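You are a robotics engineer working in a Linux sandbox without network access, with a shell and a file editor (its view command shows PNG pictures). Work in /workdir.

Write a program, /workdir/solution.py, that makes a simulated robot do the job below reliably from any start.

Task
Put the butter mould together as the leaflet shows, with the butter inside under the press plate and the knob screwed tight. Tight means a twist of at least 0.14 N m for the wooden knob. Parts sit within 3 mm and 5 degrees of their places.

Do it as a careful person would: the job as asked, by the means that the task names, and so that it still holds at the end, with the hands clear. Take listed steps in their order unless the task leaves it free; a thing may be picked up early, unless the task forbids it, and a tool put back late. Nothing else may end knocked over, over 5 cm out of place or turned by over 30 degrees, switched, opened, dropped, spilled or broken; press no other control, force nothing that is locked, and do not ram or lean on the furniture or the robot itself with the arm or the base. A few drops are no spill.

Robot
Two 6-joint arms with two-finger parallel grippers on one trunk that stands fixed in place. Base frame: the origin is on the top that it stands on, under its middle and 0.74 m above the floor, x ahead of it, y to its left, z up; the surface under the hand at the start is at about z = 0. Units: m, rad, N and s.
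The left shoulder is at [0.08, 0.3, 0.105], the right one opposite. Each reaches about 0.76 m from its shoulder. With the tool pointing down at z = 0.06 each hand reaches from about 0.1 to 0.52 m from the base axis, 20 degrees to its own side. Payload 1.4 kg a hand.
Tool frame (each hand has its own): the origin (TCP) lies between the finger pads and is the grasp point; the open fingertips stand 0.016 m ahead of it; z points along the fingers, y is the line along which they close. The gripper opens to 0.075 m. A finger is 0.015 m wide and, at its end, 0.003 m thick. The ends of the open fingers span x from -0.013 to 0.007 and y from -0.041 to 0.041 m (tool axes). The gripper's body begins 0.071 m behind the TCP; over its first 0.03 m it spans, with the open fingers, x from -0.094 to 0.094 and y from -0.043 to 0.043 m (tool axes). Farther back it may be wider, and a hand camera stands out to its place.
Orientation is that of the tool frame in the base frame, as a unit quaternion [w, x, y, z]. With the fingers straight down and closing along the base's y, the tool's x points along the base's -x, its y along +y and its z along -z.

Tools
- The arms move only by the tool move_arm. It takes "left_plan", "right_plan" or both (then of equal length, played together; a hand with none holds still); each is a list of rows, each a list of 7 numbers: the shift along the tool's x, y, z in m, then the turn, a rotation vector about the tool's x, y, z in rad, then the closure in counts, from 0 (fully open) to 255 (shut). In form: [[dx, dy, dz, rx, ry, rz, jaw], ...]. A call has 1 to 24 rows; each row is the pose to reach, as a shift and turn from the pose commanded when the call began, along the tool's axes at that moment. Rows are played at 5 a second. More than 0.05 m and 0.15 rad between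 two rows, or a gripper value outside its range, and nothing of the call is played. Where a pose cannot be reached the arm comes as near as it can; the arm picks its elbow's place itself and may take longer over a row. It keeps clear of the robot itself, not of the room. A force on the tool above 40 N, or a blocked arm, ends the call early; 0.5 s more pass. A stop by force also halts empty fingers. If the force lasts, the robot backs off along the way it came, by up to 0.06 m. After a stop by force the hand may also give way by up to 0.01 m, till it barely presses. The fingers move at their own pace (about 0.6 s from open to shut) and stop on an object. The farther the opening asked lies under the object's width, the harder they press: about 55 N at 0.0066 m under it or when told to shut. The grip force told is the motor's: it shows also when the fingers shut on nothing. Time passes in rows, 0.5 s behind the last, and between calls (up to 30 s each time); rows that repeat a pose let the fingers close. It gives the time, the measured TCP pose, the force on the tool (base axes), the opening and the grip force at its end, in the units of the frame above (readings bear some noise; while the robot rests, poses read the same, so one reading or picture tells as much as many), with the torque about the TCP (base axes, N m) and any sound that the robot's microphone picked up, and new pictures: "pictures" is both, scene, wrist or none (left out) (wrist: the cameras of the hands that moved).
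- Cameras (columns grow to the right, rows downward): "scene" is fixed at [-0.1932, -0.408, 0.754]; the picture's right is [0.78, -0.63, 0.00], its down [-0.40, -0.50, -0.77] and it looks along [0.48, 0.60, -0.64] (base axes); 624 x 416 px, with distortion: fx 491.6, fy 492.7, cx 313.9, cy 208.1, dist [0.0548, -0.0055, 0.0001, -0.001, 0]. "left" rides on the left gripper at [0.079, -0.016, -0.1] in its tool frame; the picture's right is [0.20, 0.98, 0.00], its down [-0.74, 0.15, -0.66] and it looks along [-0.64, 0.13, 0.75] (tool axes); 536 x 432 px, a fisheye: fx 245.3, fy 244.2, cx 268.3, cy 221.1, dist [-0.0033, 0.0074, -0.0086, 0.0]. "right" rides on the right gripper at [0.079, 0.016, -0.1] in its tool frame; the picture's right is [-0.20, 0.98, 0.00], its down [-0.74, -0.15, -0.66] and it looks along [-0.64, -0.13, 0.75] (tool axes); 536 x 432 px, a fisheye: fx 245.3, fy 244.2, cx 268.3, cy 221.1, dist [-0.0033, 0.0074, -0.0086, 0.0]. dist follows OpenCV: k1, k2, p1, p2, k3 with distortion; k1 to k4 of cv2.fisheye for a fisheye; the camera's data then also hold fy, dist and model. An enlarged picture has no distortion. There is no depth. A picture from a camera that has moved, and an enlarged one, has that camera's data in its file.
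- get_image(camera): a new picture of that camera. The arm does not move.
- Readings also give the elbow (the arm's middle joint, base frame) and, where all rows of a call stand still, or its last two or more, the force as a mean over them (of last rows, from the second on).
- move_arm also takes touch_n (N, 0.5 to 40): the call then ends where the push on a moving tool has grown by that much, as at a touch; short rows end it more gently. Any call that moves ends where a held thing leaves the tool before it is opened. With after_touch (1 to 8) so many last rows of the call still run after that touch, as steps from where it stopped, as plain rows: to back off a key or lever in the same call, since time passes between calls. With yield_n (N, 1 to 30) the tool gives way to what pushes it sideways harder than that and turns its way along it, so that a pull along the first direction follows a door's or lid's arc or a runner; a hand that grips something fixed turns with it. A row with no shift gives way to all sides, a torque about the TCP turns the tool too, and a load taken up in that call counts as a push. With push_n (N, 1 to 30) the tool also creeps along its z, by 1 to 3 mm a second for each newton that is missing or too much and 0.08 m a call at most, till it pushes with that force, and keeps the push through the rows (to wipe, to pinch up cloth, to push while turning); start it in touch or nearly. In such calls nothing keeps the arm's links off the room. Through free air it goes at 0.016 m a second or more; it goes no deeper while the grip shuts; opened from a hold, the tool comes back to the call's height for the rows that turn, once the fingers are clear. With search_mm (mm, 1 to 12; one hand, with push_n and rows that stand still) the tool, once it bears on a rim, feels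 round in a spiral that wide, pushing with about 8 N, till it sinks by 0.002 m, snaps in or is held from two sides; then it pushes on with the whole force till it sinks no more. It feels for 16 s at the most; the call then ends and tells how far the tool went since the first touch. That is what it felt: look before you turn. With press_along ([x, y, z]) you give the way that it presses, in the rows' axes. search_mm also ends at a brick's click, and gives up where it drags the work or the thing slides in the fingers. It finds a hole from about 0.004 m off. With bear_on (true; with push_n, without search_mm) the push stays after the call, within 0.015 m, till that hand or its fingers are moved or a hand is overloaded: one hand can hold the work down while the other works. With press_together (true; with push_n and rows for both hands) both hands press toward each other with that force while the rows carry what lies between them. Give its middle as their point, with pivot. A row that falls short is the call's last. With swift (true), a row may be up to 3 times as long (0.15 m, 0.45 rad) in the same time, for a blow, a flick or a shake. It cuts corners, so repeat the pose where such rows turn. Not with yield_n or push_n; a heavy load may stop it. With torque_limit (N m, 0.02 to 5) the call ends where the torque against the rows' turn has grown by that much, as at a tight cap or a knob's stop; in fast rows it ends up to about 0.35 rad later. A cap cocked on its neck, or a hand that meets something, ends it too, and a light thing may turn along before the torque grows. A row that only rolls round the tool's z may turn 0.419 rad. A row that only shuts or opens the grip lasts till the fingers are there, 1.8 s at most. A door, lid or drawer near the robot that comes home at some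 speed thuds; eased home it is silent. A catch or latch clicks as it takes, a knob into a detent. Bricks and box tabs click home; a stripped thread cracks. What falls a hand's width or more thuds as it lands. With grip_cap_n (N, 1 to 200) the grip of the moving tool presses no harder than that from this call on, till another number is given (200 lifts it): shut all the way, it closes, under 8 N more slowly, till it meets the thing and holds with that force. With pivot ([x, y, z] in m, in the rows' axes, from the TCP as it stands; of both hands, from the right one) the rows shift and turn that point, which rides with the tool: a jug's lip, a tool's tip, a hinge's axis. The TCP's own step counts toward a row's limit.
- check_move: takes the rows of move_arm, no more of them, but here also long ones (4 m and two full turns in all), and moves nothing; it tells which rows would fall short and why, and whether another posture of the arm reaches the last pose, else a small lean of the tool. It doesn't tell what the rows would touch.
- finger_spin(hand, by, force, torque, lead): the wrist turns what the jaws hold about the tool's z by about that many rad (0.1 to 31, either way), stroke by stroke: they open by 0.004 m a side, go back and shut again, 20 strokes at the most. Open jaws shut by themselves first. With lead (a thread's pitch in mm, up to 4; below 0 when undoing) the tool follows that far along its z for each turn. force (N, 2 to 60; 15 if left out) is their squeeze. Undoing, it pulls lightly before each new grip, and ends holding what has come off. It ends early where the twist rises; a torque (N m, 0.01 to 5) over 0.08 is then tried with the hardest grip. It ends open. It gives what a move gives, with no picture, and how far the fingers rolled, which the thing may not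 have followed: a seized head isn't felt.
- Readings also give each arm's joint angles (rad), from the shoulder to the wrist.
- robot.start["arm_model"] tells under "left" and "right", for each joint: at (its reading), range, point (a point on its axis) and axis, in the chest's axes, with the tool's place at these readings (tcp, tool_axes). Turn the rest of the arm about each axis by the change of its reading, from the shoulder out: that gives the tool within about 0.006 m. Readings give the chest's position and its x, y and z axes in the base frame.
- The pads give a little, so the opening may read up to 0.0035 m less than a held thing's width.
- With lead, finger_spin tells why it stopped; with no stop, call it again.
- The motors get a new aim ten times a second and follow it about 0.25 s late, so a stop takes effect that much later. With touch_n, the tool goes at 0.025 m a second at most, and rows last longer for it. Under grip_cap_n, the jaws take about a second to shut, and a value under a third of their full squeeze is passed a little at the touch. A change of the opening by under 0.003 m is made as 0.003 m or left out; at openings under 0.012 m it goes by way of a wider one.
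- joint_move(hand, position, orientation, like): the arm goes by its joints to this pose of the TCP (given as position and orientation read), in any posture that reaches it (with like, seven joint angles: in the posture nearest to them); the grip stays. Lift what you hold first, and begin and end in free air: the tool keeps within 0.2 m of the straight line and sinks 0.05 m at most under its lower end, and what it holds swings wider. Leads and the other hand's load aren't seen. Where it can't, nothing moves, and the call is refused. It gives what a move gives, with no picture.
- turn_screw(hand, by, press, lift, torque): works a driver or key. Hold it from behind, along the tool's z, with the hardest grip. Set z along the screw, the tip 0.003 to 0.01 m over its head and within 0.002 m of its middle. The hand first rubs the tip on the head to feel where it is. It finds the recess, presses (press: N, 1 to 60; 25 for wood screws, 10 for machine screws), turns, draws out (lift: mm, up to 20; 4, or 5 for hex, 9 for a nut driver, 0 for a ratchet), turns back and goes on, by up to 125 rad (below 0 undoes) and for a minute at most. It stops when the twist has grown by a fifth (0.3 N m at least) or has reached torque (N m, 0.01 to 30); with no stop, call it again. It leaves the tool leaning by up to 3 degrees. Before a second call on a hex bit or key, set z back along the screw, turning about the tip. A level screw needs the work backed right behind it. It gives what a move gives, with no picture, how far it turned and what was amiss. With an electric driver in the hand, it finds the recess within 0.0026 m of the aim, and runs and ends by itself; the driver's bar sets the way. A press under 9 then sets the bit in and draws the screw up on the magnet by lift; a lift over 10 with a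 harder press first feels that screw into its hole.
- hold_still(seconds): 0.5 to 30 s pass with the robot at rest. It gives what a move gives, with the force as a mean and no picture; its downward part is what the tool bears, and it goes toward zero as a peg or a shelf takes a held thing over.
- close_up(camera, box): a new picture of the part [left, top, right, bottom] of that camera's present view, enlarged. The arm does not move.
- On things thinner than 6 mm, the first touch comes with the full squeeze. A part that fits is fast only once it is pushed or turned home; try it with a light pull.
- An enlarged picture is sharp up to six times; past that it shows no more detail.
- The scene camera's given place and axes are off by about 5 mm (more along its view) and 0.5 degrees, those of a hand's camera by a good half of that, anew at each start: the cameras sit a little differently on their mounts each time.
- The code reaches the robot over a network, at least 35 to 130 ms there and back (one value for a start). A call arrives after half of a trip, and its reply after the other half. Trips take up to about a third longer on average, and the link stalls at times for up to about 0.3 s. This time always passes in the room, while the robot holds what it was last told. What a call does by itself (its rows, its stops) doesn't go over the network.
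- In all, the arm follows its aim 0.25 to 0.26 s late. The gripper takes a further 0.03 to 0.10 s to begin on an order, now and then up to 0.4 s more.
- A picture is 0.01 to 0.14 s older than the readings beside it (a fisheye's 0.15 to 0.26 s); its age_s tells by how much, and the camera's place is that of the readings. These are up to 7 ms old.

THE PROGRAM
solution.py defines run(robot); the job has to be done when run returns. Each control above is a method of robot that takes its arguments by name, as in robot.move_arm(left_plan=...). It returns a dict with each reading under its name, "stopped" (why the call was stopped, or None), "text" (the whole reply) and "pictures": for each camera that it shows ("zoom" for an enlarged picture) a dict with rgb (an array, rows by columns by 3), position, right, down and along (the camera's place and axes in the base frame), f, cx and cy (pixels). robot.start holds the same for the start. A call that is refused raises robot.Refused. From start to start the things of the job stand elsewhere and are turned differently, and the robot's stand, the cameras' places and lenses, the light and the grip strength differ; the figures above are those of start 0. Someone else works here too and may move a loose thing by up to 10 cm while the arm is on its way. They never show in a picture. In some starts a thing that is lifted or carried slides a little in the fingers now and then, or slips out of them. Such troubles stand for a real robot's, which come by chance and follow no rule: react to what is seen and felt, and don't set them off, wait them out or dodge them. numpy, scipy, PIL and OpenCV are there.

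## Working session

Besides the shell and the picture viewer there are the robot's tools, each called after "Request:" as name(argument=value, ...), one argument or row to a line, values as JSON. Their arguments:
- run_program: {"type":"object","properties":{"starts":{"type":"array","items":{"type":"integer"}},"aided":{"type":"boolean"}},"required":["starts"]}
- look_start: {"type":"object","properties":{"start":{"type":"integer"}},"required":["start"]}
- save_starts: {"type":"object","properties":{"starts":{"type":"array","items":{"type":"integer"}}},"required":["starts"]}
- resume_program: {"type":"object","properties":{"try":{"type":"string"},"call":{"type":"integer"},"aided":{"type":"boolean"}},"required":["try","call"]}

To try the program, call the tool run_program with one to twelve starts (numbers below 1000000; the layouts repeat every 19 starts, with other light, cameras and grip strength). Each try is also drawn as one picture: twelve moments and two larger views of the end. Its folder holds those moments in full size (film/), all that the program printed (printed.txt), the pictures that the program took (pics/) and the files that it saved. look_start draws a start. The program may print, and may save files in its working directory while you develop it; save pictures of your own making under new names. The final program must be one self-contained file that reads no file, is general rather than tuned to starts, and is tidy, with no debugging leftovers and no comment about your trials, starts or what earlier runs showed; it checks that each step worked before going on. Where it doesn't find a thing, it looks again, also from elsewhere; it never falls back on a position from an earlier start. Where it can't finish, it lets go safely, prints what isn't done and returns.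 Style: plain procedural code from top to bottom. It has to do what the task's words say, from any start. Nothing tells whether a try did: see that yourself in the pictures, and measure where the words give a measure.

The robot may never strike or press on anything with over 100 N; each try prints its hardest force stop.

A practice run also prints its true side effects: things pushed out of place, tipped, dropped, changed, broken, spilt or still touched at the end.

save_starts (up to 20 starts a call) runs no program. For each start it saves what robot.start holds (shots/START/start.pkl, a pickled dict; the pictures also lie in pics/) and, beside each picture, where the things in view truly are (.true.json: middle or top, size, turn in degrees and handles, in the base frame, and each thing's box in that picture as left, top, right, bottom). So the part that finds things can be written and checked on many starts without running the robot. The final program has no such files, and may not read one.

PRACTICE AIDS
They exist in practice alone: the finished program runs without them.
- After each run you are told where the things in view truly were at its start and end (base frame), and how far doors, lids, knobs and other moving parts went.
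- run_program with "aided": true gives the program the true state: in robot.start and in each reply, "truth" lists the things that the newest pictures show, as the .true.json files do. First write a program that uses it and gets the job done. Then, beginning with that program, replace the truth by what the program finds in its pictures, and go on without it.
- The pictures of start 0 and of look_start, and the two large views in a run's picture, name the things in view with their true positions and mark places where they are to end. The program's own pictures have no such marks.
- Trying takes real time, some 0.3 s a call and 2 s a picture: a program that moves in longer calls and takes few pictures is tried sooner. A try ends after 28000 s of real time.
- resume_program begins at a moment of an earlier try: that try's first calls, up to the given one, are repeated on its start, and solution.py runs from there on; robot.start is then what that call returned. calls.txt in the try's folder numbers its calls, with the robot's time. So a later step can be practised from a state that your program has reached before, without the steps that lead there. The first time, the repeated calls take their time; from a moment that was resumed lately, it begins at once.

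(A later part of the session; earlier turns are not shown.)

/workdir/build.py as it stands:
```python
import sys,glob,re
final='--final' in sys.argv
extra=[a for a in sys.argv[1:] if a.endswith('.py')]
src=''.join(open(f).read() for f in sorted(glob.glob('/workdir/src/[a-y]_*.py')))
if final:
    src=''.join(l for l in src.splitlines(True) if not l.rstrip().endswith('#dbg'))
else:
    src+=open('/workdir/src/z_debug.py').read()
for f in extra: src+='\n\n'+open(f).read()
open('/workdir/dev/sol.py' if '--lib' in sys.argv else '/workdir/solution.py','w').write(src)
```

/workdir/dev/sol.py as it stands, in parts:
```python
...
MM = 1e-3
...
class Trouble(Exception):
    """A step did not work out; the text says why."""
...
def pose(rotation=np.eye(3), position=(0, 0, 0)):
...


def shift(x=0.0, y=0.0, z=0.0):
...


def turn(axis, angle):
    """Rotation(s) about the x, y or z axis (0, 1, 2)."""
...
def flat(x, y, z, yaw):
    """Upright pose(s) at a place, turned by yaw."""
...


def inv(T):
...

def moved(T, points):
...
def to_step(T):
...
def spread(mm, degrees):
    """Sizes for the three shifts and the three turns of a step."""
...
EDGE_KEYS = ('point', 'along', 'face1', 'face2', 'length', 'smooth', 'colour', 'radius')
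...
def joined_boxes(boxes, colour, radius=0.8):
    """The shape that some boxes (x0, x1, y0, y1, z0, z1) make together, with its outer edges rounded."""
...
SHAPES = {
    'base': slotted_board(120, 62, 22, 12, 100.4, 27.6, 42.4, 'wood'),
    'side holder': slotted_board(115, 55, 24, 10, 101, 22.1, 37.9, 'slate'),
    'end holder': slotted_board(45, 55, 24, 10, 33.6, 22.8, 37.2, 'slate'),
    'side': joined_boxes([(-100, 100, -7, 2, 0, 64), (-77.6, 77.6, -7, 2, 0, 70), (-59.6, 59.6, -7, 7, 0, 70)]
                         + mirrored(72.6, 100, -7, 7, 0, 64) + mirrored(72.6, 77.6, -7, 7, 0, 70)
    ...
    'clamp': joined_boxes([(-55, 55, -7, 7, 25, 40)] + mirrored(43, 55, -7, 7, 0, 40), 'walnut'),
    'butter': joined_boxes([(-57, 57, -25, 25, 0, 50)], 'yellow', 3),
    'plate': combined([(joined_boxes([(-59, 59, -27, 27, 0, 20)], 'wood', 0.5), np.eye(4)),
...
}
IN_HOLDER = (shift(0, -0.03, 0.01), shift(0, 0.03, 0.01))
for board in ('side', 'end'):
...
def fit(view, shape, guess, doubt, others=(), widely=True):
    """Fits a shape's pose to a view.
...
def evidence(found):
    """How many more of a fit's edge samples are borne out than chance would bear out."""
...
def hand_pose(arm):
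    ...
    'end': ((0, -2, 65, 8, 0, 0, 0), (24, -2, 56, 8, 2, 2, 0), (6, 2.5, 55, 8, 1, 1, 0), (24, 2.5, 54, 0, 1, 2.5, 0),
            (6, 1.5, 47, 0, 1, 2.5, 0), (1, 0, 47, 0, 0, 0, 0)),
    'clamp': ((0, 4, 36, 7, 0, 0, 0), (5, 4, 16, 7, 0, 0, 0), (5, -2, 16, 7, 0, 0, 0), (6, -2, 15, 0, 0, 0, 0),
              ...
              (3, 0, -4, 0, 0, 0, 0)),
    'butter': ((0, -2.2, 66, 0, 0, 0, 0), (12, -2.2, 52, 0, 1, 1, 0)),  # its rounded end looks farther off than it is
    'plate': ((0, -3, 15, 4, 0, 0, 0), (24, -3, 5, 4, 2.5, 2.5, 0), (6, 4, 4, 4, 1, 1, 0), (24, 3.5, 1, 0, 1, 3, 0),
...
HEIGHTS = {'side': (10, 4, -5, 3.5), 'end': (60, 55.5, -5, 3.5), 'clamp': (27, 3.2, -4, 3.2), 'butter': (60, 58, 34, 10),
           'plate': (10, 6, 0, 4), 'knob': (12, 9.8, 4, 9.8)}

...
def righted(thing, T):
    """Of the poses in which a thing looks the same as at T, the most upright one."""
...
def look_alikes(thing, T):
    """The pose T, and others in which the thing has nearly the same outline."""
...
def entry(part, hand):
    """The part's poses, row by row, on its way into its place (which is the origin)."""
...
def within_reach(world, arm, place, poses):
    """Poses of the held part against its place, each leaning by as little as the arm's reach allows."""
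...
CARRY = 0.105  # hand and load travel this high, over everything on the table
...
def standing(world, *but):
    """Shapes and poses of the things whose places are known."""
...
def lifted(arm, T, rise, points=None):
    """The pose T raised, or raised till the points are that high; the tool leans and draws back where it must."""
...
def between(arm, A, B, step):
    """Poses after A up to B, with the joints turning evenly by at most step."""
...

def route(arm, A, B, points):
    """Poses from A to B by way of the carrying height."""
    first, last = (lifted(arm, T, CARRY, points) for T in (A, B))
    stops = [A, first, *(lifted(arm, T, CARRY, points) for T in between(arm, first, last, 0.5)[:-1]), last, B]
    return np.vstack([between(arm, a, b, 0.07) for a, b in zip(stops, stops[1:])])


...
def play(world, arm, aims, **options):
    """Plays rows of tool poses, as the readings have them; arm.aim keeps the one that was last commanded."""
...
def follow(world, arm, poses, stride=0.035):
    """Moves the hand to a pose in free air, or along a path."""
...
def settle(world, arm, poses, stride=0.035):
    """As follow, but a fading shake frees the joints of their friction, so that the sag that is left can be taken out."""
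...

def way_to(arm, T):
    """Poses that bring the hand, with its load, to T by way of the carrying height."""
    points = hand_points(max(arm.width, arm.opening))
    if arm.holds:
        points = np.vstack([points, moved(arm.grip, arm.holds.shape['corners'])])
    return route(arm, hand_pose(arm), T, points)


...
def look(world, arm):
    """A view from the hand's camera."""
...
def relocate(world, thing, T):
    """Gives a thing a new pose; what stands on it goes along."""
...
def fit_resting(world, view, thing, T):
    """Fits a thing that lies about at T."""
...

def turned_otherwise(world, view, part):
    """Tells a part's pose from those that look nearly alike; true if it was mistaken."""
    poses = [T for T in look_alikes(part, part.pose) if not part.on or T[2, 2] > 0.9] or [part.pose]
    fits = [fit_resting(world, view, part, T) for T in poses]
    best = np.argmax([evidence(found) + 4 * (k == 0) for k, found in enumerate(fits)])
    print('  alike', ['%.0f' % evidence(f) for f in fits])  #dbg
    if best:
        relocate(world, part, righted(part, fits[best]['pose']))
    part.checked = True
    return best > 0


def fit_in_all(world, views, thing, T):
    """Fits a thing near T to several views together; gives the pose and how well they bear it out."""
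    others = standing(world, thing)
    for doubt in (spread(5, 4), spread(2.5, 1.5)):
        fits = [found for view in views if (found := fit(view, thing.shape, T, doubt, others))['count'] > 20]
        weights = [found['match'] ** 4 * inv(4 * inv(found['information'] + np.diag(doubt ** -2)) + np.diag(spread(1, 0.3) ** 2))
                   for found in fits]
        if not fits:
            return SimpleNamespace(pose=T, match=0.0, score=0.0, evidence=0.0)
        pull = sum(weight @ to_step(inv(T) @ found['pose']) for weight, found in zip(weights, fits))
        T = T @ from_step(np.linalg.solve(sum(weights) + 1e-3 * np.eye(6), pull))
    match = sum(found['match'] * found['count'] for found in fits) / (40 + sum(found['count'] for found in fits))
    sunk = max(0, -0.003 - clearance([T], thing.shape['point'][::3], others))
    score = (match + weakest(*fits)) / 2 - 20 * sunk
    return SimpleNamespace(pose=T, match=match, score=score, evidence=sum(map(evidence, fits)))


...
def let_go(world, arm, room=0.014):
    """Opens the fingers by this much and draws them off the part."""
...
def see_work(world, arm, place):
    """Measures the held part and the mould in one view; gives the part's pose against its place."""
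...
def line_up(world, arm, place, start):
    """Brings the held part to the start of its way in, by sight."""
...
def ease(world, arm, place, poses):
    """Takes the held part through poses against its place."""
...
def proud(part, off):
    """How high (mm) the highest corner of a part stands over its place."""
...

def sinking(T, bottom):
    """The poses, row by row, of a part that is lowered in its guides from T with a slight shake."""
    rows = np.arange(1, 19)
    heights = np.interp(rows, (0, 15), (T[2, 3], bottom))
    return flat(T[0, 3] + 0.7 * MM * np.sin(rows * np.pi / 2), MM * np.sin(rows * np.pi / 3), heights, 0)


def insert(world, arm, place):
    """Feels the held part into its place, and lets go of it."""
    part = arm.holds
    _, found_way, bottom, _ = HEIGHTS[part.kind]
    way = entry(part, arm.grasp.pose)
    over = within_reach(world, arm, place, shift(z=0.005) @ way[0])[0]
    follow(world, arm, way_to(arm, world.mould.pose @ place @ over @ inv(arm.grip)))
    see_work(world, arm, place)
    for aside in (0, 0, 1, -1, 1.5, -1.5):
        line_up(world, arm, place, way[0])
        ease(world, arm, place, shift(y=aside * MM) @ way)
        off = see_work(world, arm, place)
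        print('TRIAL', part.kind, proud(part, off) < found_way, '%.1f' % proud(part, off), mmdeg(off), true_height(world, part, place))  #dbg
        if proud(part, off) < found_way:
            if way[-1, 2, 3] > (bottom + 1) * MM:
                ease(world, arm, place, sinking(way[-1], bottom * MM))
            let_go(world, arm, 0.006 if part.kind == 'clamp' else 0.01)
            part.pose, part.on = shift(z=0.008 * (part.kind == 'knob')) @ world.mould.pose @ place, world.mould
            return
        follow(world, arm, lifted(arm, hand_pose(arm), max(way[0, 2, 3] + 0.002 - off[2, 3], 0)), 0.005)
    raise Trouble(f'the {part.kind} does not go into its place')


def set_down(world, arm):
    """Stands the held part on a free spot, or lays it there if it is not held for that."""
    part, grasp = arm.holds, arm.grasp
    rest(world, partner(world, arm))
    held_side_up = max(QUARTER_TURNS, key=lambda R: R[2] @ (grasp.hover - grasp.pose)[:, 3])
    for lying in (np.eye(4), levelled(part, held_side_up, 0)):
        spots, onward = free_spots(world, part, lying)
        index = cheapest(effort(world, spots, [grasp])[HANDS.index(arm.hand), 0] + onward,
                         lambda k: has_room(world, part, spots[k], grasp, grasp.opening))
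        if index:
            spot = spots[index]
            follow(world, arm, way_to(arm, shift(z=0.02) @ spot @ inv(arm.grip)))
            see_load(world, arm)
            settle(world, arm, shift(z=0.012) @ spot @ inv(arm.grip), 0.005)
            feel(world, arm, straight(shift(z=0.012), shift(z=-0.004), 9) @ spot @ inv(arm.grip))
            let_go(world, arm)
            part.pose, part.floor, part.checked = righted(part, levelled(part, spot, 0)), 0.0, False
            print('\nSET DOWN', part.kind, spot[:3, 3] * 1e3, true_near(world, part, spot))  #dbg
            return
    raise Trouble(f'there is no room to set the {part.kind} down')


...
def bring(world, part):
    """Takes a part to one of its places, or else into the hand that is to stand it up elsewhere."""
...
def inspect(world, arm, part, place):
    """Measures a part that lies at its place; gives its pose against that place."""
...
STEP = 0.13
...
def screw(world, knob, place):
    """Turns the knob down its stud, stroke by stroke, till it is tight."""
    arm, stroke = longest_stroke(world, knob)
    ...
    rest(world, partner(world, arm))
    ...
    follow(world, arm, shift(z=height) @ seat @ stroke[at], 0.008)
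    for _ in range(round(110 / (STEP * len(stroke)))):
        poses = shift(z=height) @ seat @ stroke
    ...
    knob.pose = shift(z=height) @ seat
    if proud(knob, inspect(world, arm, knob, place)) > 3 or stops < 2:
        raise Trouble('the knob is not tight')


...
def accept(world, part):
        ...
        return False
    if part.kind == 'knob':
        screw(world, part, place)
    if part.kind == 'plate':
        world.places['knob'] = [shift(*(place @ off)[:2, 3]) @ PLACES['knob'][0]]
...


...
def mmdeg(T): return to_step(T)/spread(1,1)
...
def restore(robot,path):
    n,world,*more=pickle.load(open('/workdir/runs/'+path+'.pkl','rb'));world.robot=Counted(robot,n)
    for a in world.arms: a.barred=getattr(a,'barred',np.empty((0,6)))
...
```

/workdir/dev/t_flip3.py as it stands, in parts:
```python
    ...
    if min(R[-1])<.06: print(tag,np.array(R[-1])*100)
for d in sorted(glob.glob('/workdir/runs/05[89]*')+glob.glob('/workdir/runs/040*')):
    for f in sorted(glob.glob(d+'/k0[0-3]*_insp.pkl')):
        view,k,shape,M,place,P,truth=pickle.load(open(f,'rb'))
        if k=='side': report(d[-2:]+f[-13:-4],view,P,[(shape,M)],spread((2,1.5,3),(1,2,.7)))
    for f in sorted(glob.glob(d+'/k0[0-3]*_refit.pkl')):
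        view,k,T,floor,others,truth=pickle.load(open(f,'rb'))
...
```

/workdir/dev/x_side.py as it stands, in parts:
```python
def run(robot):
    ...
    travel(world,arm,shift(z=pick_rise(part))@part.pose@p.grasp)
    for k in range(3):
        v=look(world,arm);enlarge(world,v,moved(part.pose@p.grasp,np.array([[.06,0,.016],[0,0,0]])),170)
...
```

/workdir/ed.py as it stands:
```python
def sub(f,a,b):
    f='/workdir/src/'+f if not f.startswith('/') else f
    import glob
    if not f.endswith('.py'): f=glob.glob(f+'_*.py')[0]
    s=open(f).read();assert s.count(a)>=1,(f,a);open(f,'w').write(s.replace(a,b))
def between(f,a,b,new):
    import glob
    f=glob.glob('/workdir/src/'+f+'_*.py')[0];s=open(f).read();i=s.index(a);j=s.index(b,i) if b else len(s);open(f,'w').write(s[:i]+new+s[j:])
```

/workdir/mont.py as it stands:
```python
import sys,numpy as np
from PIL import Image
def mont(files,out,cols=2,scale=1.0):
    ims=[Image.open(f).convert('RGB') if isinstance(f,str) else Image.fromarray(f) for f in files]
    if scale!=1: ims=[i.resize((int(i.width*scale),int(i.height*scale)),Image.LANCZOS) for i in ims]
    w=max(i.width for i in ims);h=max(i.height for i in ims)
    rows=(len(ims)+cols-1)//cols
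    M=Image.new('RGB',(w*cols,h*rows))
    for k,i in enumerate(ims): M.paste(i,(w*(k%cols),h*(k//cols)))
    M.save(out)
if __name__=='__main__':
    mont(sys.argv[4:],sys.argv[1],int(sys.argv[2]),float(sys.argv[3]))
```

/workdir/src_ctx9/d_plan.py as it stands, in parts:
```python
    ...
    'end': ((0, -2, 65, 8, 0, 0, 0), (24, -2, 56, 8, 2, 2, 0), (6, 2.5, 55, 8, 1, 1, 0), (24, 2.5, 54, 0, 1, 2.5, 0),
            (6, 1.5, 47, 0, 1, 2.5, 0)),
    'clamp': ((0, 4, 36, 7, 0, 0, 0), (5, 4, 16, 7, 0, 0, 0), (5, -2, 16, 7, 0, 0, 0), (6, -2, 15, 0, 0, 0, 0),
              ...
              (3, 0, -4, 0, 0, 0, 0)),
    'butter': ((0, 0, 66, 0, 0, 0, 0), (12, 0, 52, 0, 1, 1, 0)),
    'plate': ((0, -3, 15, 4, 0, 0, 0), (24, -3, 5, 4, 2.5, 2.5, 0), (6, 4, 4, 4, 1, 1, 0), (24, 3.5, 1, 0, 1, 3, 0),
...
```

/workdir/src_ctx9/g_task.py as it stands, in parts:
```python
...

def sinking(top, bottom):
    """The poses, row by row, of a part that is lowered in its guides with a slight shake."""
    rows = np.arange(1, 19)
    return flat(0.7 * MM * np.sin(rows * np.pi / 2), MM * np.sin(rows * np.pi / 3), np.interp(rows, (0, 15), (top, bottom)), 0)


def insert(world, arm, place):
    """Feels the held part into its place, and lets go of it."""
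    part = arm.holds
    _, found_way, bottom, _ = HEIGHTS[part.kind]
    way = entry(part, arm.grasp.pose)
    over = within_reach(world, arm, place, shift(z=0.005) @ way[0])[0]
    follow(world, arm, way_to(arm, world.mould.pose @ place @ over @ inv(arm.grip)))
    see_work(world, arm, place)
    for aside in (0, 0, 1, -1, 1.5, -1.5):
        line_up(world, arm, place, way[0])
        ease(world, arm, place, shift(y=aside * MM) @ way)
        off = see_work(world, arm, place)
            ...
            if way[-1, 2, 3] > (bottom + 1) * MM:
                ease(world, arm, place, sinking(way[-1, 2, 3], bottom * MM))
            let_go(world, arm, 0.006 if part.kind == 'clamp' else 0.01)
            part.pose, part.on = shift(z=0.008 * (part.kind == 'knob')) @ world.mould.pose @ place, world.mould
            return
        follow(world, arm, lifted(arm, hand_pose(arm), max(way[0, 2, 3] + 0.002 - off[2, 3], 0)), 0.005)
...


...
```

```bash
cd /workdir && cat > /tmp/e1.py <<'EOF'
import sys; sys.path.insert(0,'/workdir')
from ed import *
sub('a','''IN_HOLDER = (shift''','''AT_GROOVE = abs(abs(SHAPES['side']['point'][:, 0]) - 0.0661) < 0.0067
SHAPES['grooves'] = SHAPES['side'] | {key: SHAPES['side'][key][AT_GROOVE] for key in EDGE_KEYS}
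IN_HOLDER = (shift''')
between('f','def turned_otherwise','def fit_in_all','''def turned_otherwise(world, view, part):
    """Tells a part's pose from those that look nearly alike; true if it was mistaken."""
    poses = [T for T in look_alikes(part, part.pose) if not part.on or T[2, 2] > 0.9] or [part.pose]
    fits = [fit_resting(world, view, part, T) for T in poses]
    T = fits[np.argmax([evidence(found) + 4 * (k == 0) for k, found in enumerate(fits)])]['pose']
    print('  alike', ['%.0f' % evidence(f) for f in fits])  #dbg
    if part.kind == 'side':
        own, other = (fit(view, SHAPES['grooves'], P, spread(0.05, 0.02), standing(world, part), widely=False)['match']
                      for P in (T, T @ turn(2, np.pi)))
        print('  grooves %.2f %.2f' % (own, other))  #dbg
        T = T @ turn(2, np.pi * (other > max(own, 0.33)))
    mistaken = np.linalg.norm(to_step(inv(part.pose) @ T)[3:]) > 1
    if mistaken:
        relocate(world, part, righted(part, T))
    part.checked = True
    return mistaken


''')
sub('d',"""'plate': (10, 6, 0, 4), 'knob': (12, 9.8, 4, 9.8)}""","""'plate': (10, 6, 0, 5.5), 'knob': (12, 10.2, 4, 15)}""")
sub('d','''def route(arm, A, B, points):
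    """Poses from A to B by way of the carrying height."""
    first, last = (lifted(arm, T, CARRY, points) for T in (A, B))
    stops = [A, first, *(lifted(arm, T, CARRY, points) for T in between(arm, first, last, 0.5)[:-1]), last, B]
''','''def route(arm, A, B, points, height=CARRY):
    """Poses from A to B by way of the carrying height."""
    first, last = (lifted(arm, T, height, points) for T in (A, B))
    stops = [A, first, *(lifted(arm, T, height, points) for T in between(arm, first, last, 0.5)[:-1]), last, B]
''')
sub('e','''def way_to(arm, T):''','''def sag(arm):
    """By about how much the arm gives under its load."""
    return 0.018 if arm.holds and arm.holds.kind == 'butter' else 0.0


def way_to(arm, T):''')
sub('e',"return route(arm, hand_pose(arm), T, points)","return route(arm, hand_pose(arm), T, points, CARRY + sag(arm))")
sub('g',"follow(world, arm, way_to(arm, world.mould.pose @ place @ over @ inv(arm.grip)))","settle(world, arm, way_to(arm, lifted(arm, world.mould.pose @ place @ over @ inv(arm.grip), sag(arm))))")
sub('g',"follow(world, arm, way_to(arm, shift(z=0.02) @ spot @ inv(arm.grip)))","follow(world, arm, way_to(arm, shift(z=0.02 + sag(arm)) @ spot @ inv(arm.grip)))")
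sub('g','''    """Turns the knob down its stud, stroke by stroke, till it is tight."""''','''    """Turns the knob down its stud, stroke by stroke, till it is tight; false if it doesn't catch the thread."""''')
sub('g','''    if proud(knob, inspect(world, arm, knob, place)) > 3 or stops < 2:
        raise Trouble('the knob is not tight')
''','''    height = proud(knob, inspect(world, arm, knob, place))
    if height < 6.5 and stops < 2:
        raise Trouble('the knob is not tight')
    return height < 4.5
''')
sub('g','''    if part.kind == 'knob':
        screw(world, part, place)
''','''    if part.kind == 'knob' and not screw(world, part, place):
        return False
''')
EOF
python3 /tmp/e1.py; python3 build.py --lib; cat > dev/t_flip4.py <<'EOF'
import sys,glob,pickle,os
sys.path.insert(0,'/workdir/dev')
from sol import *
import sol
sys.modules['solution']=sol
S=SHAPES['side'];F=turn(2,np.pi)
R=[]
def report(tag,view,T,others,doubt):
    for h in (0,1):
        P=fit(view,S,T@F if h else T,doubt,others)['pose']@(F if h else np.eye(4))
        a,b=(fit(view,SHAPES['grooves'],X,spread(.05,.02),others,widely=False) for X in (P,P@F));R.append((a['match'],b['match'],a['count'],b['count']))
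        if a['match']<max(b['match']+.08,.38): print(tag,h,np.array(R[-1])*(100,100,1,1))
for d in sorted(glob.glob('/workdir/runs/05[89]*')+glob.glob('/workdir/runs/040*')):
    for f in sorted(glob.glob(d+'/k0[0-3]*_insp.pkl')):
        view,k,shape,M,place,P,truth=pickle.load(open(f,'rb'))
        if k=='side': report(d[-2:]+f[-13:-4],view,P,[(shape,M)],spread((2,1.5,3),(1,2,.7)))
    for f in sorted(glob.glob(d+'/k0[0-3]*_refit.pkl')):
        view,k,T,floor,others,truth=pickle.load(open(f,'rb'))
        if k=='side': report(d[-2:]+f[-14:-4],view,T,others,spread((3,3,1.5),(.5,.5,1.3)))
R=np.array(R);print(len(R),np.percentile(R,[5,10,25,50,90],axis=0)*(100,100,1,1))
EOF
python3 dev/t_flip4.py
```

```text
34k014_insp 0 [36.8 14.7 64.  43. ]
34k014_insp 1 [36.6 16.  65.  43. ]
35k003_refit 0 [37.  17.8 90.  36. ]
35k003_refit 1 [36.7 16.8 90.  36. ]
35k010_refit 0 [26.3 15.3 82.  39. ]
35k010_refit 1 [25.7 14.4 90.  40. ]
36k018_refit 1 [37.9 16.6 86.  41. ]
38k013_refit 1 [36.4 20.2 83.  43. ]
43k010_refit 1 [37.6 16.1 93.  37. ]
45k018_refit 0 [35.7 53.2 73.  37. ]
45k018_refit 1 [19.4 60.1 76.  38. ]
45k019_refit 0 [22.2 40.1 83.  35. ]
45k019_refit 1 [15.4 51.2 87.  37. ]
45k020_refit 0 [19.5 51.7 47.  83. ]
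45k020_refit 1 [20.6 52.9 47.  82. ]
47k011_refit 1 [37.5 13.5 85.  33. ]
48k013_insp 0 [22.  48.8 40.  87. ]
48k013_insp 1 [21.9 52.9 41.  88. ]
48k008_refit 0 [26.9 57.2 38.  78. ]
48k008_refit 1 [26.8 70.2 40.  71. ]
48k009_refit 0 [20.5 54.1 37.  96. ]
48k009_refit 1 [22.  54.8 37.  96. ]
50k003_refit 1 [37.6 21.5 91.  37. ]
55k003_refit 0 [37.6 15.8 91.  37. ]
55k003_refit 1 [37.1 14.7 90.  38. ]
55k011_refit 0 [37.6 17.7 88.  38. ]
55k011_refit 1 [37.6 19.1 88.  38. ]
350 [[36.9 12.3 34.  35. ]
 [38.5 13.6 35.  36. ]
 [46.3 16.1 39.  39. ]
 [57.1 19.9 53.  49.5]
 [69.1 28.7 89.1 84. ]]
```

```bash
cd /workdir && cat > /tmp/e1.py <<'EOF'
import sys; sys.path.insert(0,'/workdir')
from ed import *
sub('g','''    if height < 6.5 and stops < 2:
        raise Trouble('the knob is not tight')
    return height < 4.5
''','''    if not strokes_left and not stops and height > 6.5:
        return False
    if stops < 2 or height > 4:
        raise Trouble('the knob is not tight')
    return True
''')
sub('g',"for _ in range(round(110 / (STEP * len(stroke)))):","for strokes_left in reversed(range(round(110 / (STEP * len(stroke))))):")
EOF
python3 /tmp/e1.py; cat dev/x_resume.py; cat > dev/x_centre.py <<'EOF'
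def tru(world,place,tag,off=None):
    T=world.robot.truth;b=[t for t in T if t['name']=='mould base'];p=[t for t in T if t['name']=='butter block']
    if not b or not p: print(tag,'none',file=sys.__stdout__);return
    d=(inv(world.mould.pose@place)[:3,:3]@(np.array(p[0]['centre'])-b[0]['centre']))*1e3-(0,0,36)
    print(tag,'true',d,'t',p[0]['tilt'],'seen',None if off is None else mmdeg(off@shift(z=.025))[[0,1,2,4]]-(0,0,25,0),'base',b[0]['centre'][:2],file=sys.__stdout__)
def insert(world, arm, place):
    part = arm.holds
    _, found_way, bottom, _ = HEIGHTS[part.kind]
    way = entry(part, arm.grasp.pose);near=np.sign(arm.grasp.pose[0,0])
    print('near',near,arm.hand,file=sys.__stdout__)
    over = within_reach(world, arm, place, shift(z=0.005) @ way[0])[0]
    settle(world, arm, way_to(arm, lifted(arm, world.mould.pose @ place @ over @ inv(arm.grip), sag(arm))))
    tru(world,place,'over',see_work(world, arm, place))
    for k in range(4):
        if k: follow(world, arm, lifted(arm, hand_pose(arm), .034), 0.005)
        line_up(world, arm, place, way[0])
        ease(world, arm, place, way)
        tru(world,place,'entry',see_work(world, arm, place))
        ease(world, arm, place, sinking(way[-1], bottom * MM))
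        tru(world,place,'  sunk',see_work(world, arm, place))
        for rep in range(2):
            ease(world, arm, place, [shift(way[-1,0,3],0,bottom*MM)]*2)
            tru(world,place,'  corr',see_work(world, arm, place))
    let_go(world, arm, 0.01)
    look(world,arm);tru(world,place,'FINAL')
@logged
def run(robot):
    world,=restore(robot,open('/workdir/dev/resume.txt').read().split()[0])
    part=next(t for t in world.things if t.kind=='butter')
    bring(world,part)
EOF
grep -a 'CHECKPOINT butter1' runs/059_start{54,47,49,44}/full.txt; echo 059_start54/butter1 1 > dev/resume.txt; python3 build.py dev/x_centre.py
```

```text
@logged
def run(robot):
    KEEP[0]=True;LIMIT[0]=6
    world,=restore(robot,open('/workdir/dev/resume.txt').read().split()[0])
    for arm in world.arms:
        arm.force=robot.start[arm.hand+'_finger_force']
        if arm.holds and not hasattr(arm.grasp,'skew'): arm.grasp.skew=np.eye(4)
    n=int(open('/workdir/dev/resume.txt').read().split()[1]);left=lambda:sum(map(len,world.places.values()));goal=left()-n
    world.troubles=0
    while left()>max(goal,0) and world.troubles<6:
        went_well(next_step,world,next(k for k in PLACES if world.places[k]))
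    stand_down(world)
    print('left',left(),'troubles',world.troubles,file=sys.__stdout__)
runs/059_start54/full.txt:CHECKPOINT butter1 260
runs/059_start47/full.txt:CHECKPOINT butter1 226
runs/059_start49/full.txt:CHECKPOINT butter1 208
runs/059_start44/full.txt:CHECKPOINT butter1 245
```

Request:
resume_program(
  try="059_start54",
  call=260,
  aided=true,
)

```text
start 54: the program ran to its end; ended at 676 s after 109 calls; force stops 0; side effects: none; picture: runs/060_start54/film.png
truly, at the start (base frame, m): mould base middle [0.247, -0.079, 0.011], turned -178.0 degrees; mould side middle [0.193, 0.179, 0.045], turned 79.0 degrees; mould end middle [0.386, 0.151, 0.04], turned -81.0 degrees; mould clamp middle [0.296, -0.544, 0.02], turned -43.0 degrees; mould side middle [0.251, 0.168, 0.045], turned 79.0 degrees; mould end middle [0.396, 0.092, 0.04], turned -81.0 degrees; mould clamp middle [0.193, -0.224, 0.02], turned 3.0 degrees; butter block middle [0.396, -0.386, 0.029], turned -79.0 degrees; press plate middle [0.175, -0.451, 0.016], turned 102.0 degrees; wooden knob middle [0.424, -0.201, 0.019], turned 40.0 degrees; butter dish middle [0.396, -0.386, 0.005], turned -79.0 degrees; end holder middle [0.391, 0.122, 0.012], turned -81.0 degrees; side holder middle [0.222, 0.174, 0.012], turned -101.0 degrees; scrubbing brush middle [0.71, 0.373, 0.042], turned -96.0 degrees; leaflet middle [0.645, -0.061, 0.133], turned -92.0 degrees
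truly, at the end (base frame, m): mould base middle [0.247, -0.079, 0.011], turned -178.0 degrees; mould side middle [0.248, -0.114, 0.047], turned 2.0 degrees; mould end middle [0.313, -0.077, 0.052], turned -178.0 degrees; mould clamp middle [0.161, -0.083, 0.072], turned 3.0 degrees; mould side middle [0.245, -0.044, 0.047], turned -178.0 degrees; mould end middle [0.181, -0.083, 0.052], turned -177.0 degrees; mould clamp middle [0.332, -0.076, 0.072], turned 3.0 degrees; butter block middle [0.248, -0.081, 0.047], turned 3.0 degrees; press plate middle [0.175, -0.451, 0.016], turned 102.0 degrees; wooden knob middle [0.424, -0.201, 0.019], turned 40.0 degrees; end holder middle [0.391, 0.122, 0.012], turned -81.0 degrees; side holder middle [0.222, 0.174, 0.012], turned -101.0 degrees; butter dish middle [0.396, -0.386, 0.005], turned -79.0 degrees; leaflet middle [0.645, -0.061, 0.133], turned -92.0 degrees
near 1.0 right
over true [ 0.1 -0.  82. ] t 1 seen [-1.8  0.7 78.7  0.7] base [0.247, -0.079]
entry true [ 0.   0.3 54. ] t 0 seen [-1.6  1.2 50.4 -0.8] base [0.247, -0.079]
  sunk true [-0.4  0.5 38. ] t 0 seen [-2.   1.  34.2  1.2] base [0.247, -0.079]
  corr true [-1.6 -0.7 37. ] t 1 seen [-2.5 -1.6 37.4 -0.4] base [0.247, -0.079]
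  corr true [-0.2  1.5 32. ] t 1 seen [-2.8  2.3 29.2  0.4] base [0.247, -0.079]
entry true [ 1.  -0.9 54. ] t 0 seen [-0.2 -1.  54.5  1.6] base [0.247, -0.079]
  sunk true [-2.1  1.5 34. ] t 2 seen [-5.5  2.3 31.7  0.3] base [0.247, -0.079]
  corr true [-2.2  0.5 35. ] t 2 seen [-3.8  1.4 31.9 -1.6] base [0.247, -0.079]
  corr true [-1.6  0.4 35. ] t 1 seen [-0.9 -1.4 36.7 -1.2] base [0.247, -0.079]
entry true [-1.  -0.7 55. ] t 0 seen [-2.6  0.2 51.7 -0. ] base [0.247, -0.079]
  sunk true [-2.5  0.3 37. ] t 0 seen [-2.4 -1.3 38.5  0.4] base [0.247, -0.079]
  corr true [-3.   4.7 30.1] t 1 seen [-5.8  4.4 27.9  1.7] base [0.247, -0.079]
  corr true [-2.3 -0.6 37. ] t 2 seen [-2.7 -1.6 37.3 -1.3] base [0.247, -0.079]
entry true [ 1.  -0.7 55. ] t 0 seen [-0.8 -0.  51.4 -0.2] base [0.247, -0.079]
  sunk true [ 0.9  1.5 38. ] t 0 seen [-1.8  1.3 35.5  2. ] base [0.247, -0.079]
  corr true [ 0.7 -0.8 37. ] t 2 seen [-0.4 -1.7 37.9 -0.8] base [0.247, -0.079]
  corr true [-0.2  1.4 33. ] t 1 seen [-2.5  1.9 30.4 -0.3] base [0.247, -0.079]
FINAL true [-0.5  1.7  0. ] t 0 seen None base [0.247, -0.079]
```

```bash
cd /workdir && python3 mont.py pics/m.png 1 0.8 $(ls runs/060_start54/v*work_butter.jpg | sed -n '5,6p'); grep -a ' off ' runs/060_start54/full.txt | sed -n '4,9p' | cut -c1-130
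```

```text
  load 0.63 SLID(0.55) [-1.5 -0.8  8.6  0.  -0.8 -0.2] mould 0.58 0.52 off [-2.5  1.  34.2 -0.1  1.2  0.2] [('true 37', 0)]
  load 0.56  [-0.6  0.7  5.1  0.2 -0.5 -0.1] mould 0.57 0.54 off [-2.4 -1.5 37.4  0.2 -0.4 -0.2] [('true 36', 1)]
  load 0.62  [-1.6 -0.8  8.7  0.  -0.7 -0.2] mould 0.58 0.52 off [-2.9  2.2 29.2 -0.3  0.4  0.4] [('true 31', 1)]
  load 0.61  [-1.5 -0.8  9.7 -0.1  0.4 -0.3] mould 0.63 0.59 off [-1.6 -0.8 65.5 -0.  -1.   0.1] [('true 68', 1)]
  load 0.46  [ 0.2 -0.   5.7 -0.5 -1.6 -0.3] mould 0.61 0.58 off [-0.8 -1.1 54.6 -0.4  1.6  0.1] [('true 54', 0)]
  load 0.52  [-1.8 -0.8  7.8 -0.3 -2.  -0.2] mould 0.56 0.50 off [-5.6  2.2 31.7 -0.   0.3 -0.2] [('true 32', 2)]
```

View /workdir/pics/m.png

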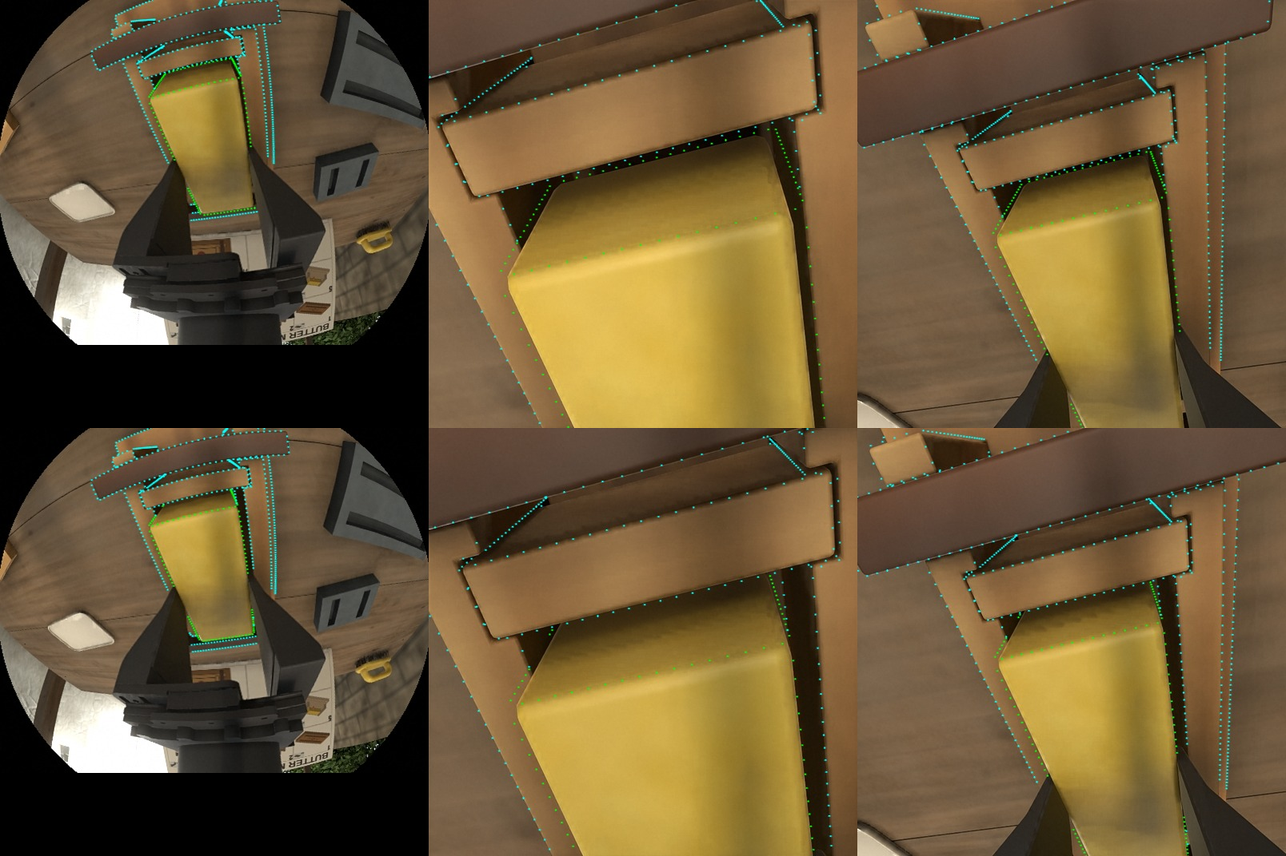

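```bash
cd /workdir && sed -i 's/    world,=restore(robot,open/    KEEP[0]=True;world,=restore(robot,open/; s/for k in range(4):/for k in range(2):/; s/for rep in range(2):/for rep in range(1):/' dev/x_centre.py && echo 059_start44/butter1 1 > dev/resume.txt; python3 build.py dev/x_centre.py
```

```text
(no output)
```

Request:
resume_program(
  try="059_start44",
  call=245,
  aided=true,
)

```text
start 44: the program ran to its end; ended at 511 s after 54 calls; force stops 0; side effects: none; picture: runs/061_start44/film.png
truly, at the start (base frame, m): mould base middle [0.239, 0.212, 0.011], turned 81.0 degrees; mould side middle [0.167, 0.479, 0.045], turned 106.0 degrees; mould end middle [0.447, 0.378, 0.04], turned -115.0 degrees; mould clamp middle [0.336, -0.039, 0.02], turned -163.0 degrees; mould side middle [0.225, 0.495, 0.045], turned 106.0 degrees; mould end middle [0.422, 0.323, 0.04], turned -115.0 degrees; mould clamp middle [0.455, -0.149, 0.02], turned 48.0 degrees; butter block middle [0.482, 0.026, 0.029], turned -88.0 degrees; press plate middle [0.222, -0.027, 0.016], turned -118.0 degrees; wooden knob middle [0.38, 0.121, 0.019], turned 100.0 degrees; end holder middle [0.434, 0.35, 0.012], turned -115.0 degrees; leaflet middle [0.66, 0.227, 0.133], turned -91.0 degrees; side holder middle [0.196, 0.487, 0.012], turned -74.0 degrees; butter dish middle [0.482, 0.026, 0.005], turned -88.0 degrees
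truly, at the end (base frame, m): mould base middle [0.239, 0.212, 0.011], turned 81.0 degrees; mould side middle [0.204, 0.217, 0.047], turned -99.0 degrees; mould end middle [0.229, 0.146, 0.052], turned -98.0 degrees; mould clamp middle [0.226, 0.127, 0.072], turned -98.0 degrees; mould side middle [0.273, 0.207, 0.047], turned 81.0 degrees; mould end middle [0.249, 0.277, 0.052], turned -98.0 degrees; mould clamp middle [0.251, 0.296, 0.072], turned -99.0 degrees; butter block middle [0.237, 0.212, 0.047], turned -99.0 degrees; press plate middle [0.222, -0.027, 0.016], turned -118.0 degrees; wooden knob middle [0.38, 0.121, 0.019], turned 100.0 degrees; side holder middle [0.196, 0.487, 0.012], turned -74.0 degrees; end holder middle [0.434, 0.351, 0.012], turned -115.0 degrees; butter dish middle [0.482, 0.026, 0.005], turned -88.0 degrees; leaflet middle [0.66, 0.227, 0.133], turned -91.0 degrees
near -1.0 right
over true [-6.   0.5 67.1] t 3 seen [-4.5 -2.1 65.1  1.4] base [0.239, 0.212]
entry true [ 1.   1.2 53. ] t 2 seen [ 3.6 -0.9 51.6  0.5] base [0.239, 0.212]
  sunk true [-0.3  2.  34. ] t 3 seen [ 2.9 -0.2 32.6  2. ] base [0.239, 0.212]
  corr true [-0.6  3.  35. ] t 1 seen [ 2.4  0.6 34.3  0.4] base [0.239, 0.212]
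entry true [ 1.   1.2 52. ] t 2 seen [ 3.5 -1.1 50.9  1.2] base [0.239, 0.212]
  sunk true [ 1.5  3.3 31.9] t 1 seen [ 4.3  0.8 31.3 -0.1] base [0.239, 0.212]
  corr true [ 0.4  3.1 32. ] t 1 seen [ 3.7  1.1 31.1  0. ] base [0.239, 0.212]
FINAL true [ 0.1  2.6 -0. ] t 0 seen None base [0.239, 0.212]
```

```bash
cd /workdir && echo 059_start49/butter1 1 > dev/resume.txt; cat > dev/t_bmodel.py <<'EOF'
import sys,glob,pickle,os
sys.path.insert(0,'/workdir/dev')
from sol import *
import sol
sys.modules['solution']=sol
D=[]
for d in sorted(glob.glob('/workdir/runs/0[3-6]*')):
    n=0
    for f in sorted(glob.glob(d+'/k*_work.pkl')):
        try: view,k,shape,M,place,P,truth=pickle.load(open(f,'rb'))
        except Exception as e: continue
        if k!='butter' or not truth: continue
        b=[t for t in truth if t['name']=='mould base'];p=[t for t in truth if t['name']=='butter block']
        if not b or not p or p[0]['tilt']>8: continue
        true=M[:3,:3].T@(np.array(p[0]['centre'])-b[0]['centre'])+(0,0,.011)
        if abs(true[1])>.01: continue
        n+=1
        if n<=4: D.append((d[-11:],view,shape,M,P,true))
pickle.dump(D,open('/workdir/dev/bm.pkl','wb'));print(len(D),sorted({x[0] for x in D}))
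EOF
```

```text
(no output)
```

Request:
resume_program(
  try="059_start49",
  call=208,
  aided=true,
)

```text
start 49: the program ran to its end; ended at 435 s after 54 calls; force stops 0; side effects: none; picture: runs/062_start49/film.png
truly, at the start (base frame, m): mould base middle [0.224, 0.227, 0.011], turned -108.0 degrees; mould side middle [0.229, 0.582, 0.045], turned 77.0 degrees; mould end middle [0.423, 0.473, 0.04], turned -52.0 degrees; mould clamp middle [0.424, 0.263, 0.02], turned -87.0 degrees; mould side middle [0.288, 0.568, 0.045], turned 77.0 degrees; mould end middle [0.46, 0.426, 0.04], turned -52.0 degrees; mould clamp middle [0.214, -0.072, 0.02], turned 177.0 degrees; butter block middle [0.418, 0.019, 0.029], turned -93.0 degrees; press plate middle [0.326, -0.144, 0.016], turned 19.0 degrees; wooden knob middle [0.449, -0.15, 0.019], turned -153.0 degrees; end holder middle [0.442, 0.449, 0.012], turned -52.0 degrees; leaflet middle [0.635, 0.223, 0.133], turned -90.0 degrees; butter dish middle [0.418, 0.019, 0.005], turned -93.0 degrees; side holder middle [0.258, 0.575, 0.012], turned -103.0 degrees
truly, at the end (base frame, m): mould base middle [0.224, 0.227, 0.011], turned -108.0 degrees; mould side middle [0.191, 0.238, 0.047], turned -108.0 degrees; mould end middle [0.244, 0.29, 0.052], turned -108.0 degrees; mould clamp middle [0.197, 0.146, 0.072], turned -108.0 degrees; mould side middle [0.257, 0.216, 0.047], turned 72.0 degrees; mould end middle [0.204, 0.163, 0.052], turned -108.0 degrees; mould clamp middle [0.25, 0.308, 0.072], turned -108.0 degrees; butter block middle [0.223, 0.225, 0.047], turned -108.0 degrees; press plate middle [0.326, -0.144, 0.016], turned 19.0 degrees; wooden knob middle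 [0.449, -0.15, 0.019], turned -153.0 degrees; butter dish middle [0.418, 0.019, 0.005], turned -93.0 degrees; end holder middle [0.442, 0.449, 0.012], turned -52.0 degrees; side holder middle [0.258, 0.575, 0.012], turned -103.0 degrees; leaflet middle [0.635, 0.223, 0.133], turned -90.0 degrees
near 1.0 left
over true [-5.9  2.6 82.9] t 1 seen [-4.9  1.4 79.6 -1.4] base [0.224, 0.227]
entry true [-3.9  2.6 55. ] t 1 seen [-3.3  1.1 51.5  0.7] base [0.224, 0.227]
  sunk true [-2.5  2.9 37. ] t 2 seen [-2.8  1.7 33.6  2.3] base [0.224, 0.227]
  corr true [-3.4  2.7 38. ] t 0 seen [-4.4  2.2 35.3  1.9] base [0.224, 0.227]
entry true [-4.2  1.5 56. ] t 1 seen [-3.2  1.3 51.4 -0.3] base [0.224, 0.227]
  sunk true [-3.1  1.6 39. ] t 1 seen [-4.1  0.9 36.   1.9] base [0.224, 0.227]
  corr true [-2.2  0.6 37. ] t 1 seen [-2.8  0.3 34.6  1. ] base [0.224, 0.227]
FINAL true [-2.2  0.5 -0. ] t 0 seen None base [0.224, 0.227]
```

```bash
cd /workdir && python3 build.py --lib && python3 dev/t_bmodel.py && cat > dev/t_bmodel2.py <<'EOF'
import sys,glob,pickle,os
sys.path.insert(0,'/workdir/dev')
from sol import *
import sol
sys.modules['solution']=sol
D=pickle.load(open('/workdir/dev/bm.pkl','rb'))[::2]
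for spec in sys.argv[1:]:
    dx,dy,dz,r,*o=map(float,spec.split(','))
    S=joined_boxes([(-57+dx,57-dx,-25+dy,25-dy,dz,50-dz)],'yellow',r)
    if o: S['smooth'][:]=True
    E=[]
    for name,view,shape,M,P,true in D:
        cam=moved(inv(M),view['camera'][:3,3]);s=np.sign(cam[0])
        fs=[fit(view,S,P@shift(z=z),spread((3,.5,3),(.3,3,.3)),[(shape,M)]) for z in (0,.003)]
        f=max(fs,key=lambda f:f['match'])
        seen=moved(inv(M)@f['pose'],np.array([0,0,.025]))
        E.append([*(seen-true)*1e3*(s,s,1),f['match']*100])
    E=np.array(E);print(spec,'mean',E.mean(0),'sd',E.std(0))
EOF
python3 dev/t_bmodel2.py 0,0,0,3 .5,.5,.5,3 1,1,1,3 1.5,1.5,1.5,3 1,1,1,2 > /tmp/a.txt & python3 dev/t_bmodel2.py 0,1,0,3 0,1.5,0,3 1,1,1,4 0,0,0,3,1 1,1,1,3,1; wait; cat /tmp/a.txt
```

```text
44 ['032_start18', '040_start31', '040_start32', '040_start34', '040_start35', '040_start37', '051_start36', '052_start31', '053_start37', '061_start44', '062_start49']
0,1,0,3 mean [ 0.   0.1  0.3 58.6] sd [1.4 1.  1.2 7.2]
0,1.5,0,3 mean [ 0.7  0.   1.5 55.4] sd [1.5 0.9 1.1 6.9]
1,1,1,4 mean [ 2.   0.1  2.  54.7] sd [1.4 0.9 1.2 4.7]
0,0,0,3,1 mean [-1.3 -0.  -2.1 59.4] sd [1.4 1.3 1.4 6.1]
1,1,1,3,1 mean [ 1.7  0.1  1.5 60.5] sd [1.2 0.9 1.  4.5]
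0,0,0,3 mean [-1.6 -0.  -2.4 53.9] sd [1.7 1.4 1.8 4.3]
.5,.5,.5,3 mean [-0.   0.1 -0.5 54.5] sd [1.5 1.2 1.4 4.7]
1,1,1,3 mean [ 1.5  0.1  1.2 54.6] sd [1.3 0.9 1.2 5.3]
1.5,1.5,1.5,3 mean [ 3.1  0.2  3.2 54.5] sd [1.3 0.8 1.2 4.6]
1,1,1,2 mean [ 0.9  0.1  0.5 53.9] sd [1.3 1.  1.3 4.4]
```

```bash
cd /workdir && sed -i 's/\[::2\]/[1::2]/' dev/t_bmodel2.py; python3 dev/t_bmodel2.py 0,1,0,3 0,1,1,3 0,.8,.8,3 0,1,1,2 > /tmp/a.txt & python3 dev/t_bmodel2.py 0,0,0,3 -.5,1,1,3 0,1.2,1.2,1.5 0,1.5,1.5,1; wait; cat /tmp/a.txt
```

```text
0,0,0,3 mean [-2.  -0.2 -2.6 55.1] sd [1.6 1.4 2.  4.8]
-.5,1,1,3 mean [-0.3  0.   0.9 55.2] sd [1.3 0.9 1.3 5.3]
0,1.2,1.2,1.5 mean [-0.3  0.1  0.6 54.2] sd [1.3 0.9 1.1 5.1]
0,1.5,1.5,1 mean [ 0.2  0.1  1.4 53.5] sd [1.3 0.8 1.1 5.1]
0,1,0,3 mean [-0.1  0.   0.3 57.7] sd [1.4 0.9 1.3 5.4]
0,1,1,3 mean [ 0.2  0.   0.9 54.9] sd [1.3 0.9 1.3 5.2]
0,.8,.8,3 mean [-0.2 -0.   0.2 55.1] sd [1.3 1.  1.5 6.3]
0,1,1,2 mean [-0.4  0.   0.3 54.3] sd [1.3 0.9 1.2 5.5]
```

```bash
cd /workdir && cat > /tmp/e1.py <<'EOF'
import sys; sys.path.insert(0,'/workdir')
from ed import *
sub('d',"""            (6, 1.5, 47, 0, 1, 2.5, 0), (1, 0, 47, 0, 0, 0, 0)),""","""            (6, 1.5, 47, 0, 1, 2.5, 0)),""")
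sub('d',"""'butter': ((0, -2.2, 66, 0, 0, 0, 0), (12, -2.2, 52, 0, 1, 1, 0)),  # its rounded end looks farther off than it is""","""'butter': ((0, 0, 66, 0, 0, 0, 0), (12, 0, 52, 0, 1, 1, 0)),""")
sub('g','''def sinking(T, bottom):
    """The poses, row by row, of a part that is lowered in its guides from T with a slight shake."""
    rows = np.arange(1, 19)
    heights = np.interp(rows, (0, 15), (T[2, 3], bottom))
    return flat(T[0, 3] + 0.7 * MM * np.sin(rows * np.pi / 2), MM * np.sin(rows * np.pi / 3), heights, 0)
''','''def sinking(top, bottom):
    """The poses, row by row, of a part that is lowered in its guides with a slight shake."""
    rows = np.arange(1, 19)
    heights = np.interp(rows, (0, 15), (top, bottom))
    return flat(0.7 * MM * np.sin(rows * np.pi / 2), MM * np.sin(rows * np.pi / 3), heights, 0)


def centre(world, arm, place):
    """Nudges the held part, which no guides hold to its place, till it hangs right over it."""
    see_work(world, arm, place)
    for _ in range(8):
        miss = (world.mould.pose @ place)[:2, 3] - moved(arm.holds.pose, arm.holds.shape['middle'])[:2]
        print('  miss', miss * 1e3, end='')  #dbg
        if np.linalg.norm(miss) < 0.6 * MM:
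            return
        play(world, arm, np.array([shift(*np.clip(0.7 * miss, -MM, MM)) @ arm.aim] * 2))
''')
sub('g',"""sinking(way[-1], bottom * MM))
""","""sinking(way[-1, 2, 3], bottom * MM))
            if part.kind == 'butter':
                centre(world, arm, place)
""")
sub('a',"joined_boxes([(-57, 57, -25, 25, 0, 50)], 'yellow', 3)","joined_boxes([(-57, 57, -24, 24, 1, 49)], 'yellow', 2)")
s=open('/workdir/dev/x_centre.py').read()
a=s.index("        for rep in range");b=s.index("    let_go(")
s=s[:a]+"        centre(world,arm,place);tru(world,place,'  cent',see_work(world, arm, place))\n"+s[b:]
s=s.replace('sinking(way[-1],','sinking(way[-1,2,3],').replace("for k in range(2)","for k in range(3)").replace("    bring(world,part)","    part.shape=SHAPES['butter'];bring(world,part)").replace("        tru(world,place,'entry',see_work(world, arm, place))","        see_work(world, arm, place)")
open('/workdir/dev/x_centre.py','w').write(s)
EOF
python3 /tmp/e1.py; echo 059_start44/butter1 1 > dev/resume.txt; python3 build.py dev/x_centre.py
```

```text
(no output)
```

Request:
resume_program(
  try="059_start44",
  call=245,
  aided=true,
)

```text
start 44: the program ran to its end; ended at 540 s after 84 calls; force stops 0; side effects: none; picture: runs/063_start44/film.png
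truly, at the start (base frame, m): mould base middle [0.239, 0.212, 0.011], turned 81.0 degrees; mould side middle [0.167, 0.479, 0.045], turned 106.0 degrees; mould end middle [0.447, 0.378, 0.04], turned -115.0 degrees; mould clamp middle [0.336, -0.039, 0.02], turned -163.0 degrees; mould side middle [0.225, 0.495, 0.045], turned 106.0 degrees; mould end middle [0.422, 0.323, 0.04], turned -115.0 degrees; mould clamp middle [0.455, -0.149, 0.02], turned 48.0 degrees; butter block middle [0.482, 0.026, 0.029], turned -88.0 degrees; press plate middle [0.222, -0.027, 0.016], turned -118.0 degrees; wooden knob middle [0.38, 0.121, 0.019], turned 100.0 degrees; end holder middle [0.434, 0.35, 0.012], turned -115.0 degrees; leaflet middle [0.66, 0.227, 0.133], turned -91.0 degrees; side holder middle [0.196, 0.487, 0.012], turned -74.0 degrees; butter dish middle [0.482, 0.026, 0.005], turned -88.0 degrees
truly, at the end (base frame, m): mould base middle [0.239, 0.212, 0.011], turned 81.0 degrees; mould side middle [0.204, 0.217, 0.047], turned -99.0 degrees; mould end middle [0.229, 0.146, 0.052], turned -98.0 degrees; mould clamp middle [0.226, 0.127, 0.072], turned -98.0 degrees; mould side middle [0.273, 0.207, 0.047], turned 81.0 degrees; mould end middle [0.249, 0.277, 0.052], turned -98.0 degrees; mould clamp middle [0.251, 0.296, 0.072], turned -99.0 degrees; butter block middle [0.239, 0.211, 0.047], turned -99.0 degrees; press plate middle [0.222, -0.027, 0.016], turned -118.0 degrees; wooden knob middle [0.38, 0.121, 0.019], turned 100.0 degrees; side holder middle [0.196, 0.487, 0.012], turned -74.0 degrees; end holder middle [0.434, 0.351, 0.012], turned -115.0 degrees; butter dish middle [0.482, 0.026, 0.005], turned -88.0 degrees; leaflet middle [0.66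, 0.227, 0.133], turned -91.0 degrees
near -1.0 right
over true [-5.2 -0.5 58.1] t 1 seen [-6.2 -2.7 59.3  0.1] base [0.239, 0.212]
  sunk true [ 0.7  0.9 30. ] t 2 seen [ 0.9 -0.2 30.3  1.6] base [0.239, 0.212]
  cent true [ 0.8  0.9 30. ] t 2 seen [ 0.9 -0.2 31.2  1.5] base [0.239, 0.212]
  sunk true [-0.4  1.7 31. ] t 1 seen [ 0.3  0.  31.8  0.7] base [0.239, 0.212]
  cent true [ 0.7  0.9 34. ] t 1 seen [ 1.1 -0.1 34.5  0.4] base [0.239, 0.212]
  sunk true [ 0.9 -0.2 30. ] t 1 seen [ 1.1 -1.4 30.8  0.2] base [0.239, 0.212]
  cent true [-0.1 -0.1 30. ] t 1 seen [ 0.4 -1.1 31.2  0.4] base [0.239, 0.212]
FINAL true [-0.6  0.4  0. ] t 0 seen None base [0.239, 0.212]
```

```bash
cd /workdir && grep -a miss runs/063_start44/full.txt | sed 's/load.*//' | cut -c1-220; echo 059_start54/butter1 1 > dev/resume.txt
```

```text
  miss [-1.1 -0.1]  miss [0.2 0.4]  
  miss [-0.7  0.3]  miss [0.9 0.3]  miss [ 0.  -0.3]  
  miss [-2.4 -0.2]  miss [-0.9 -0.6]  miss [0.1 0.6]  miss [0.2 0.6]  miss [-0.2  0.1]  
```

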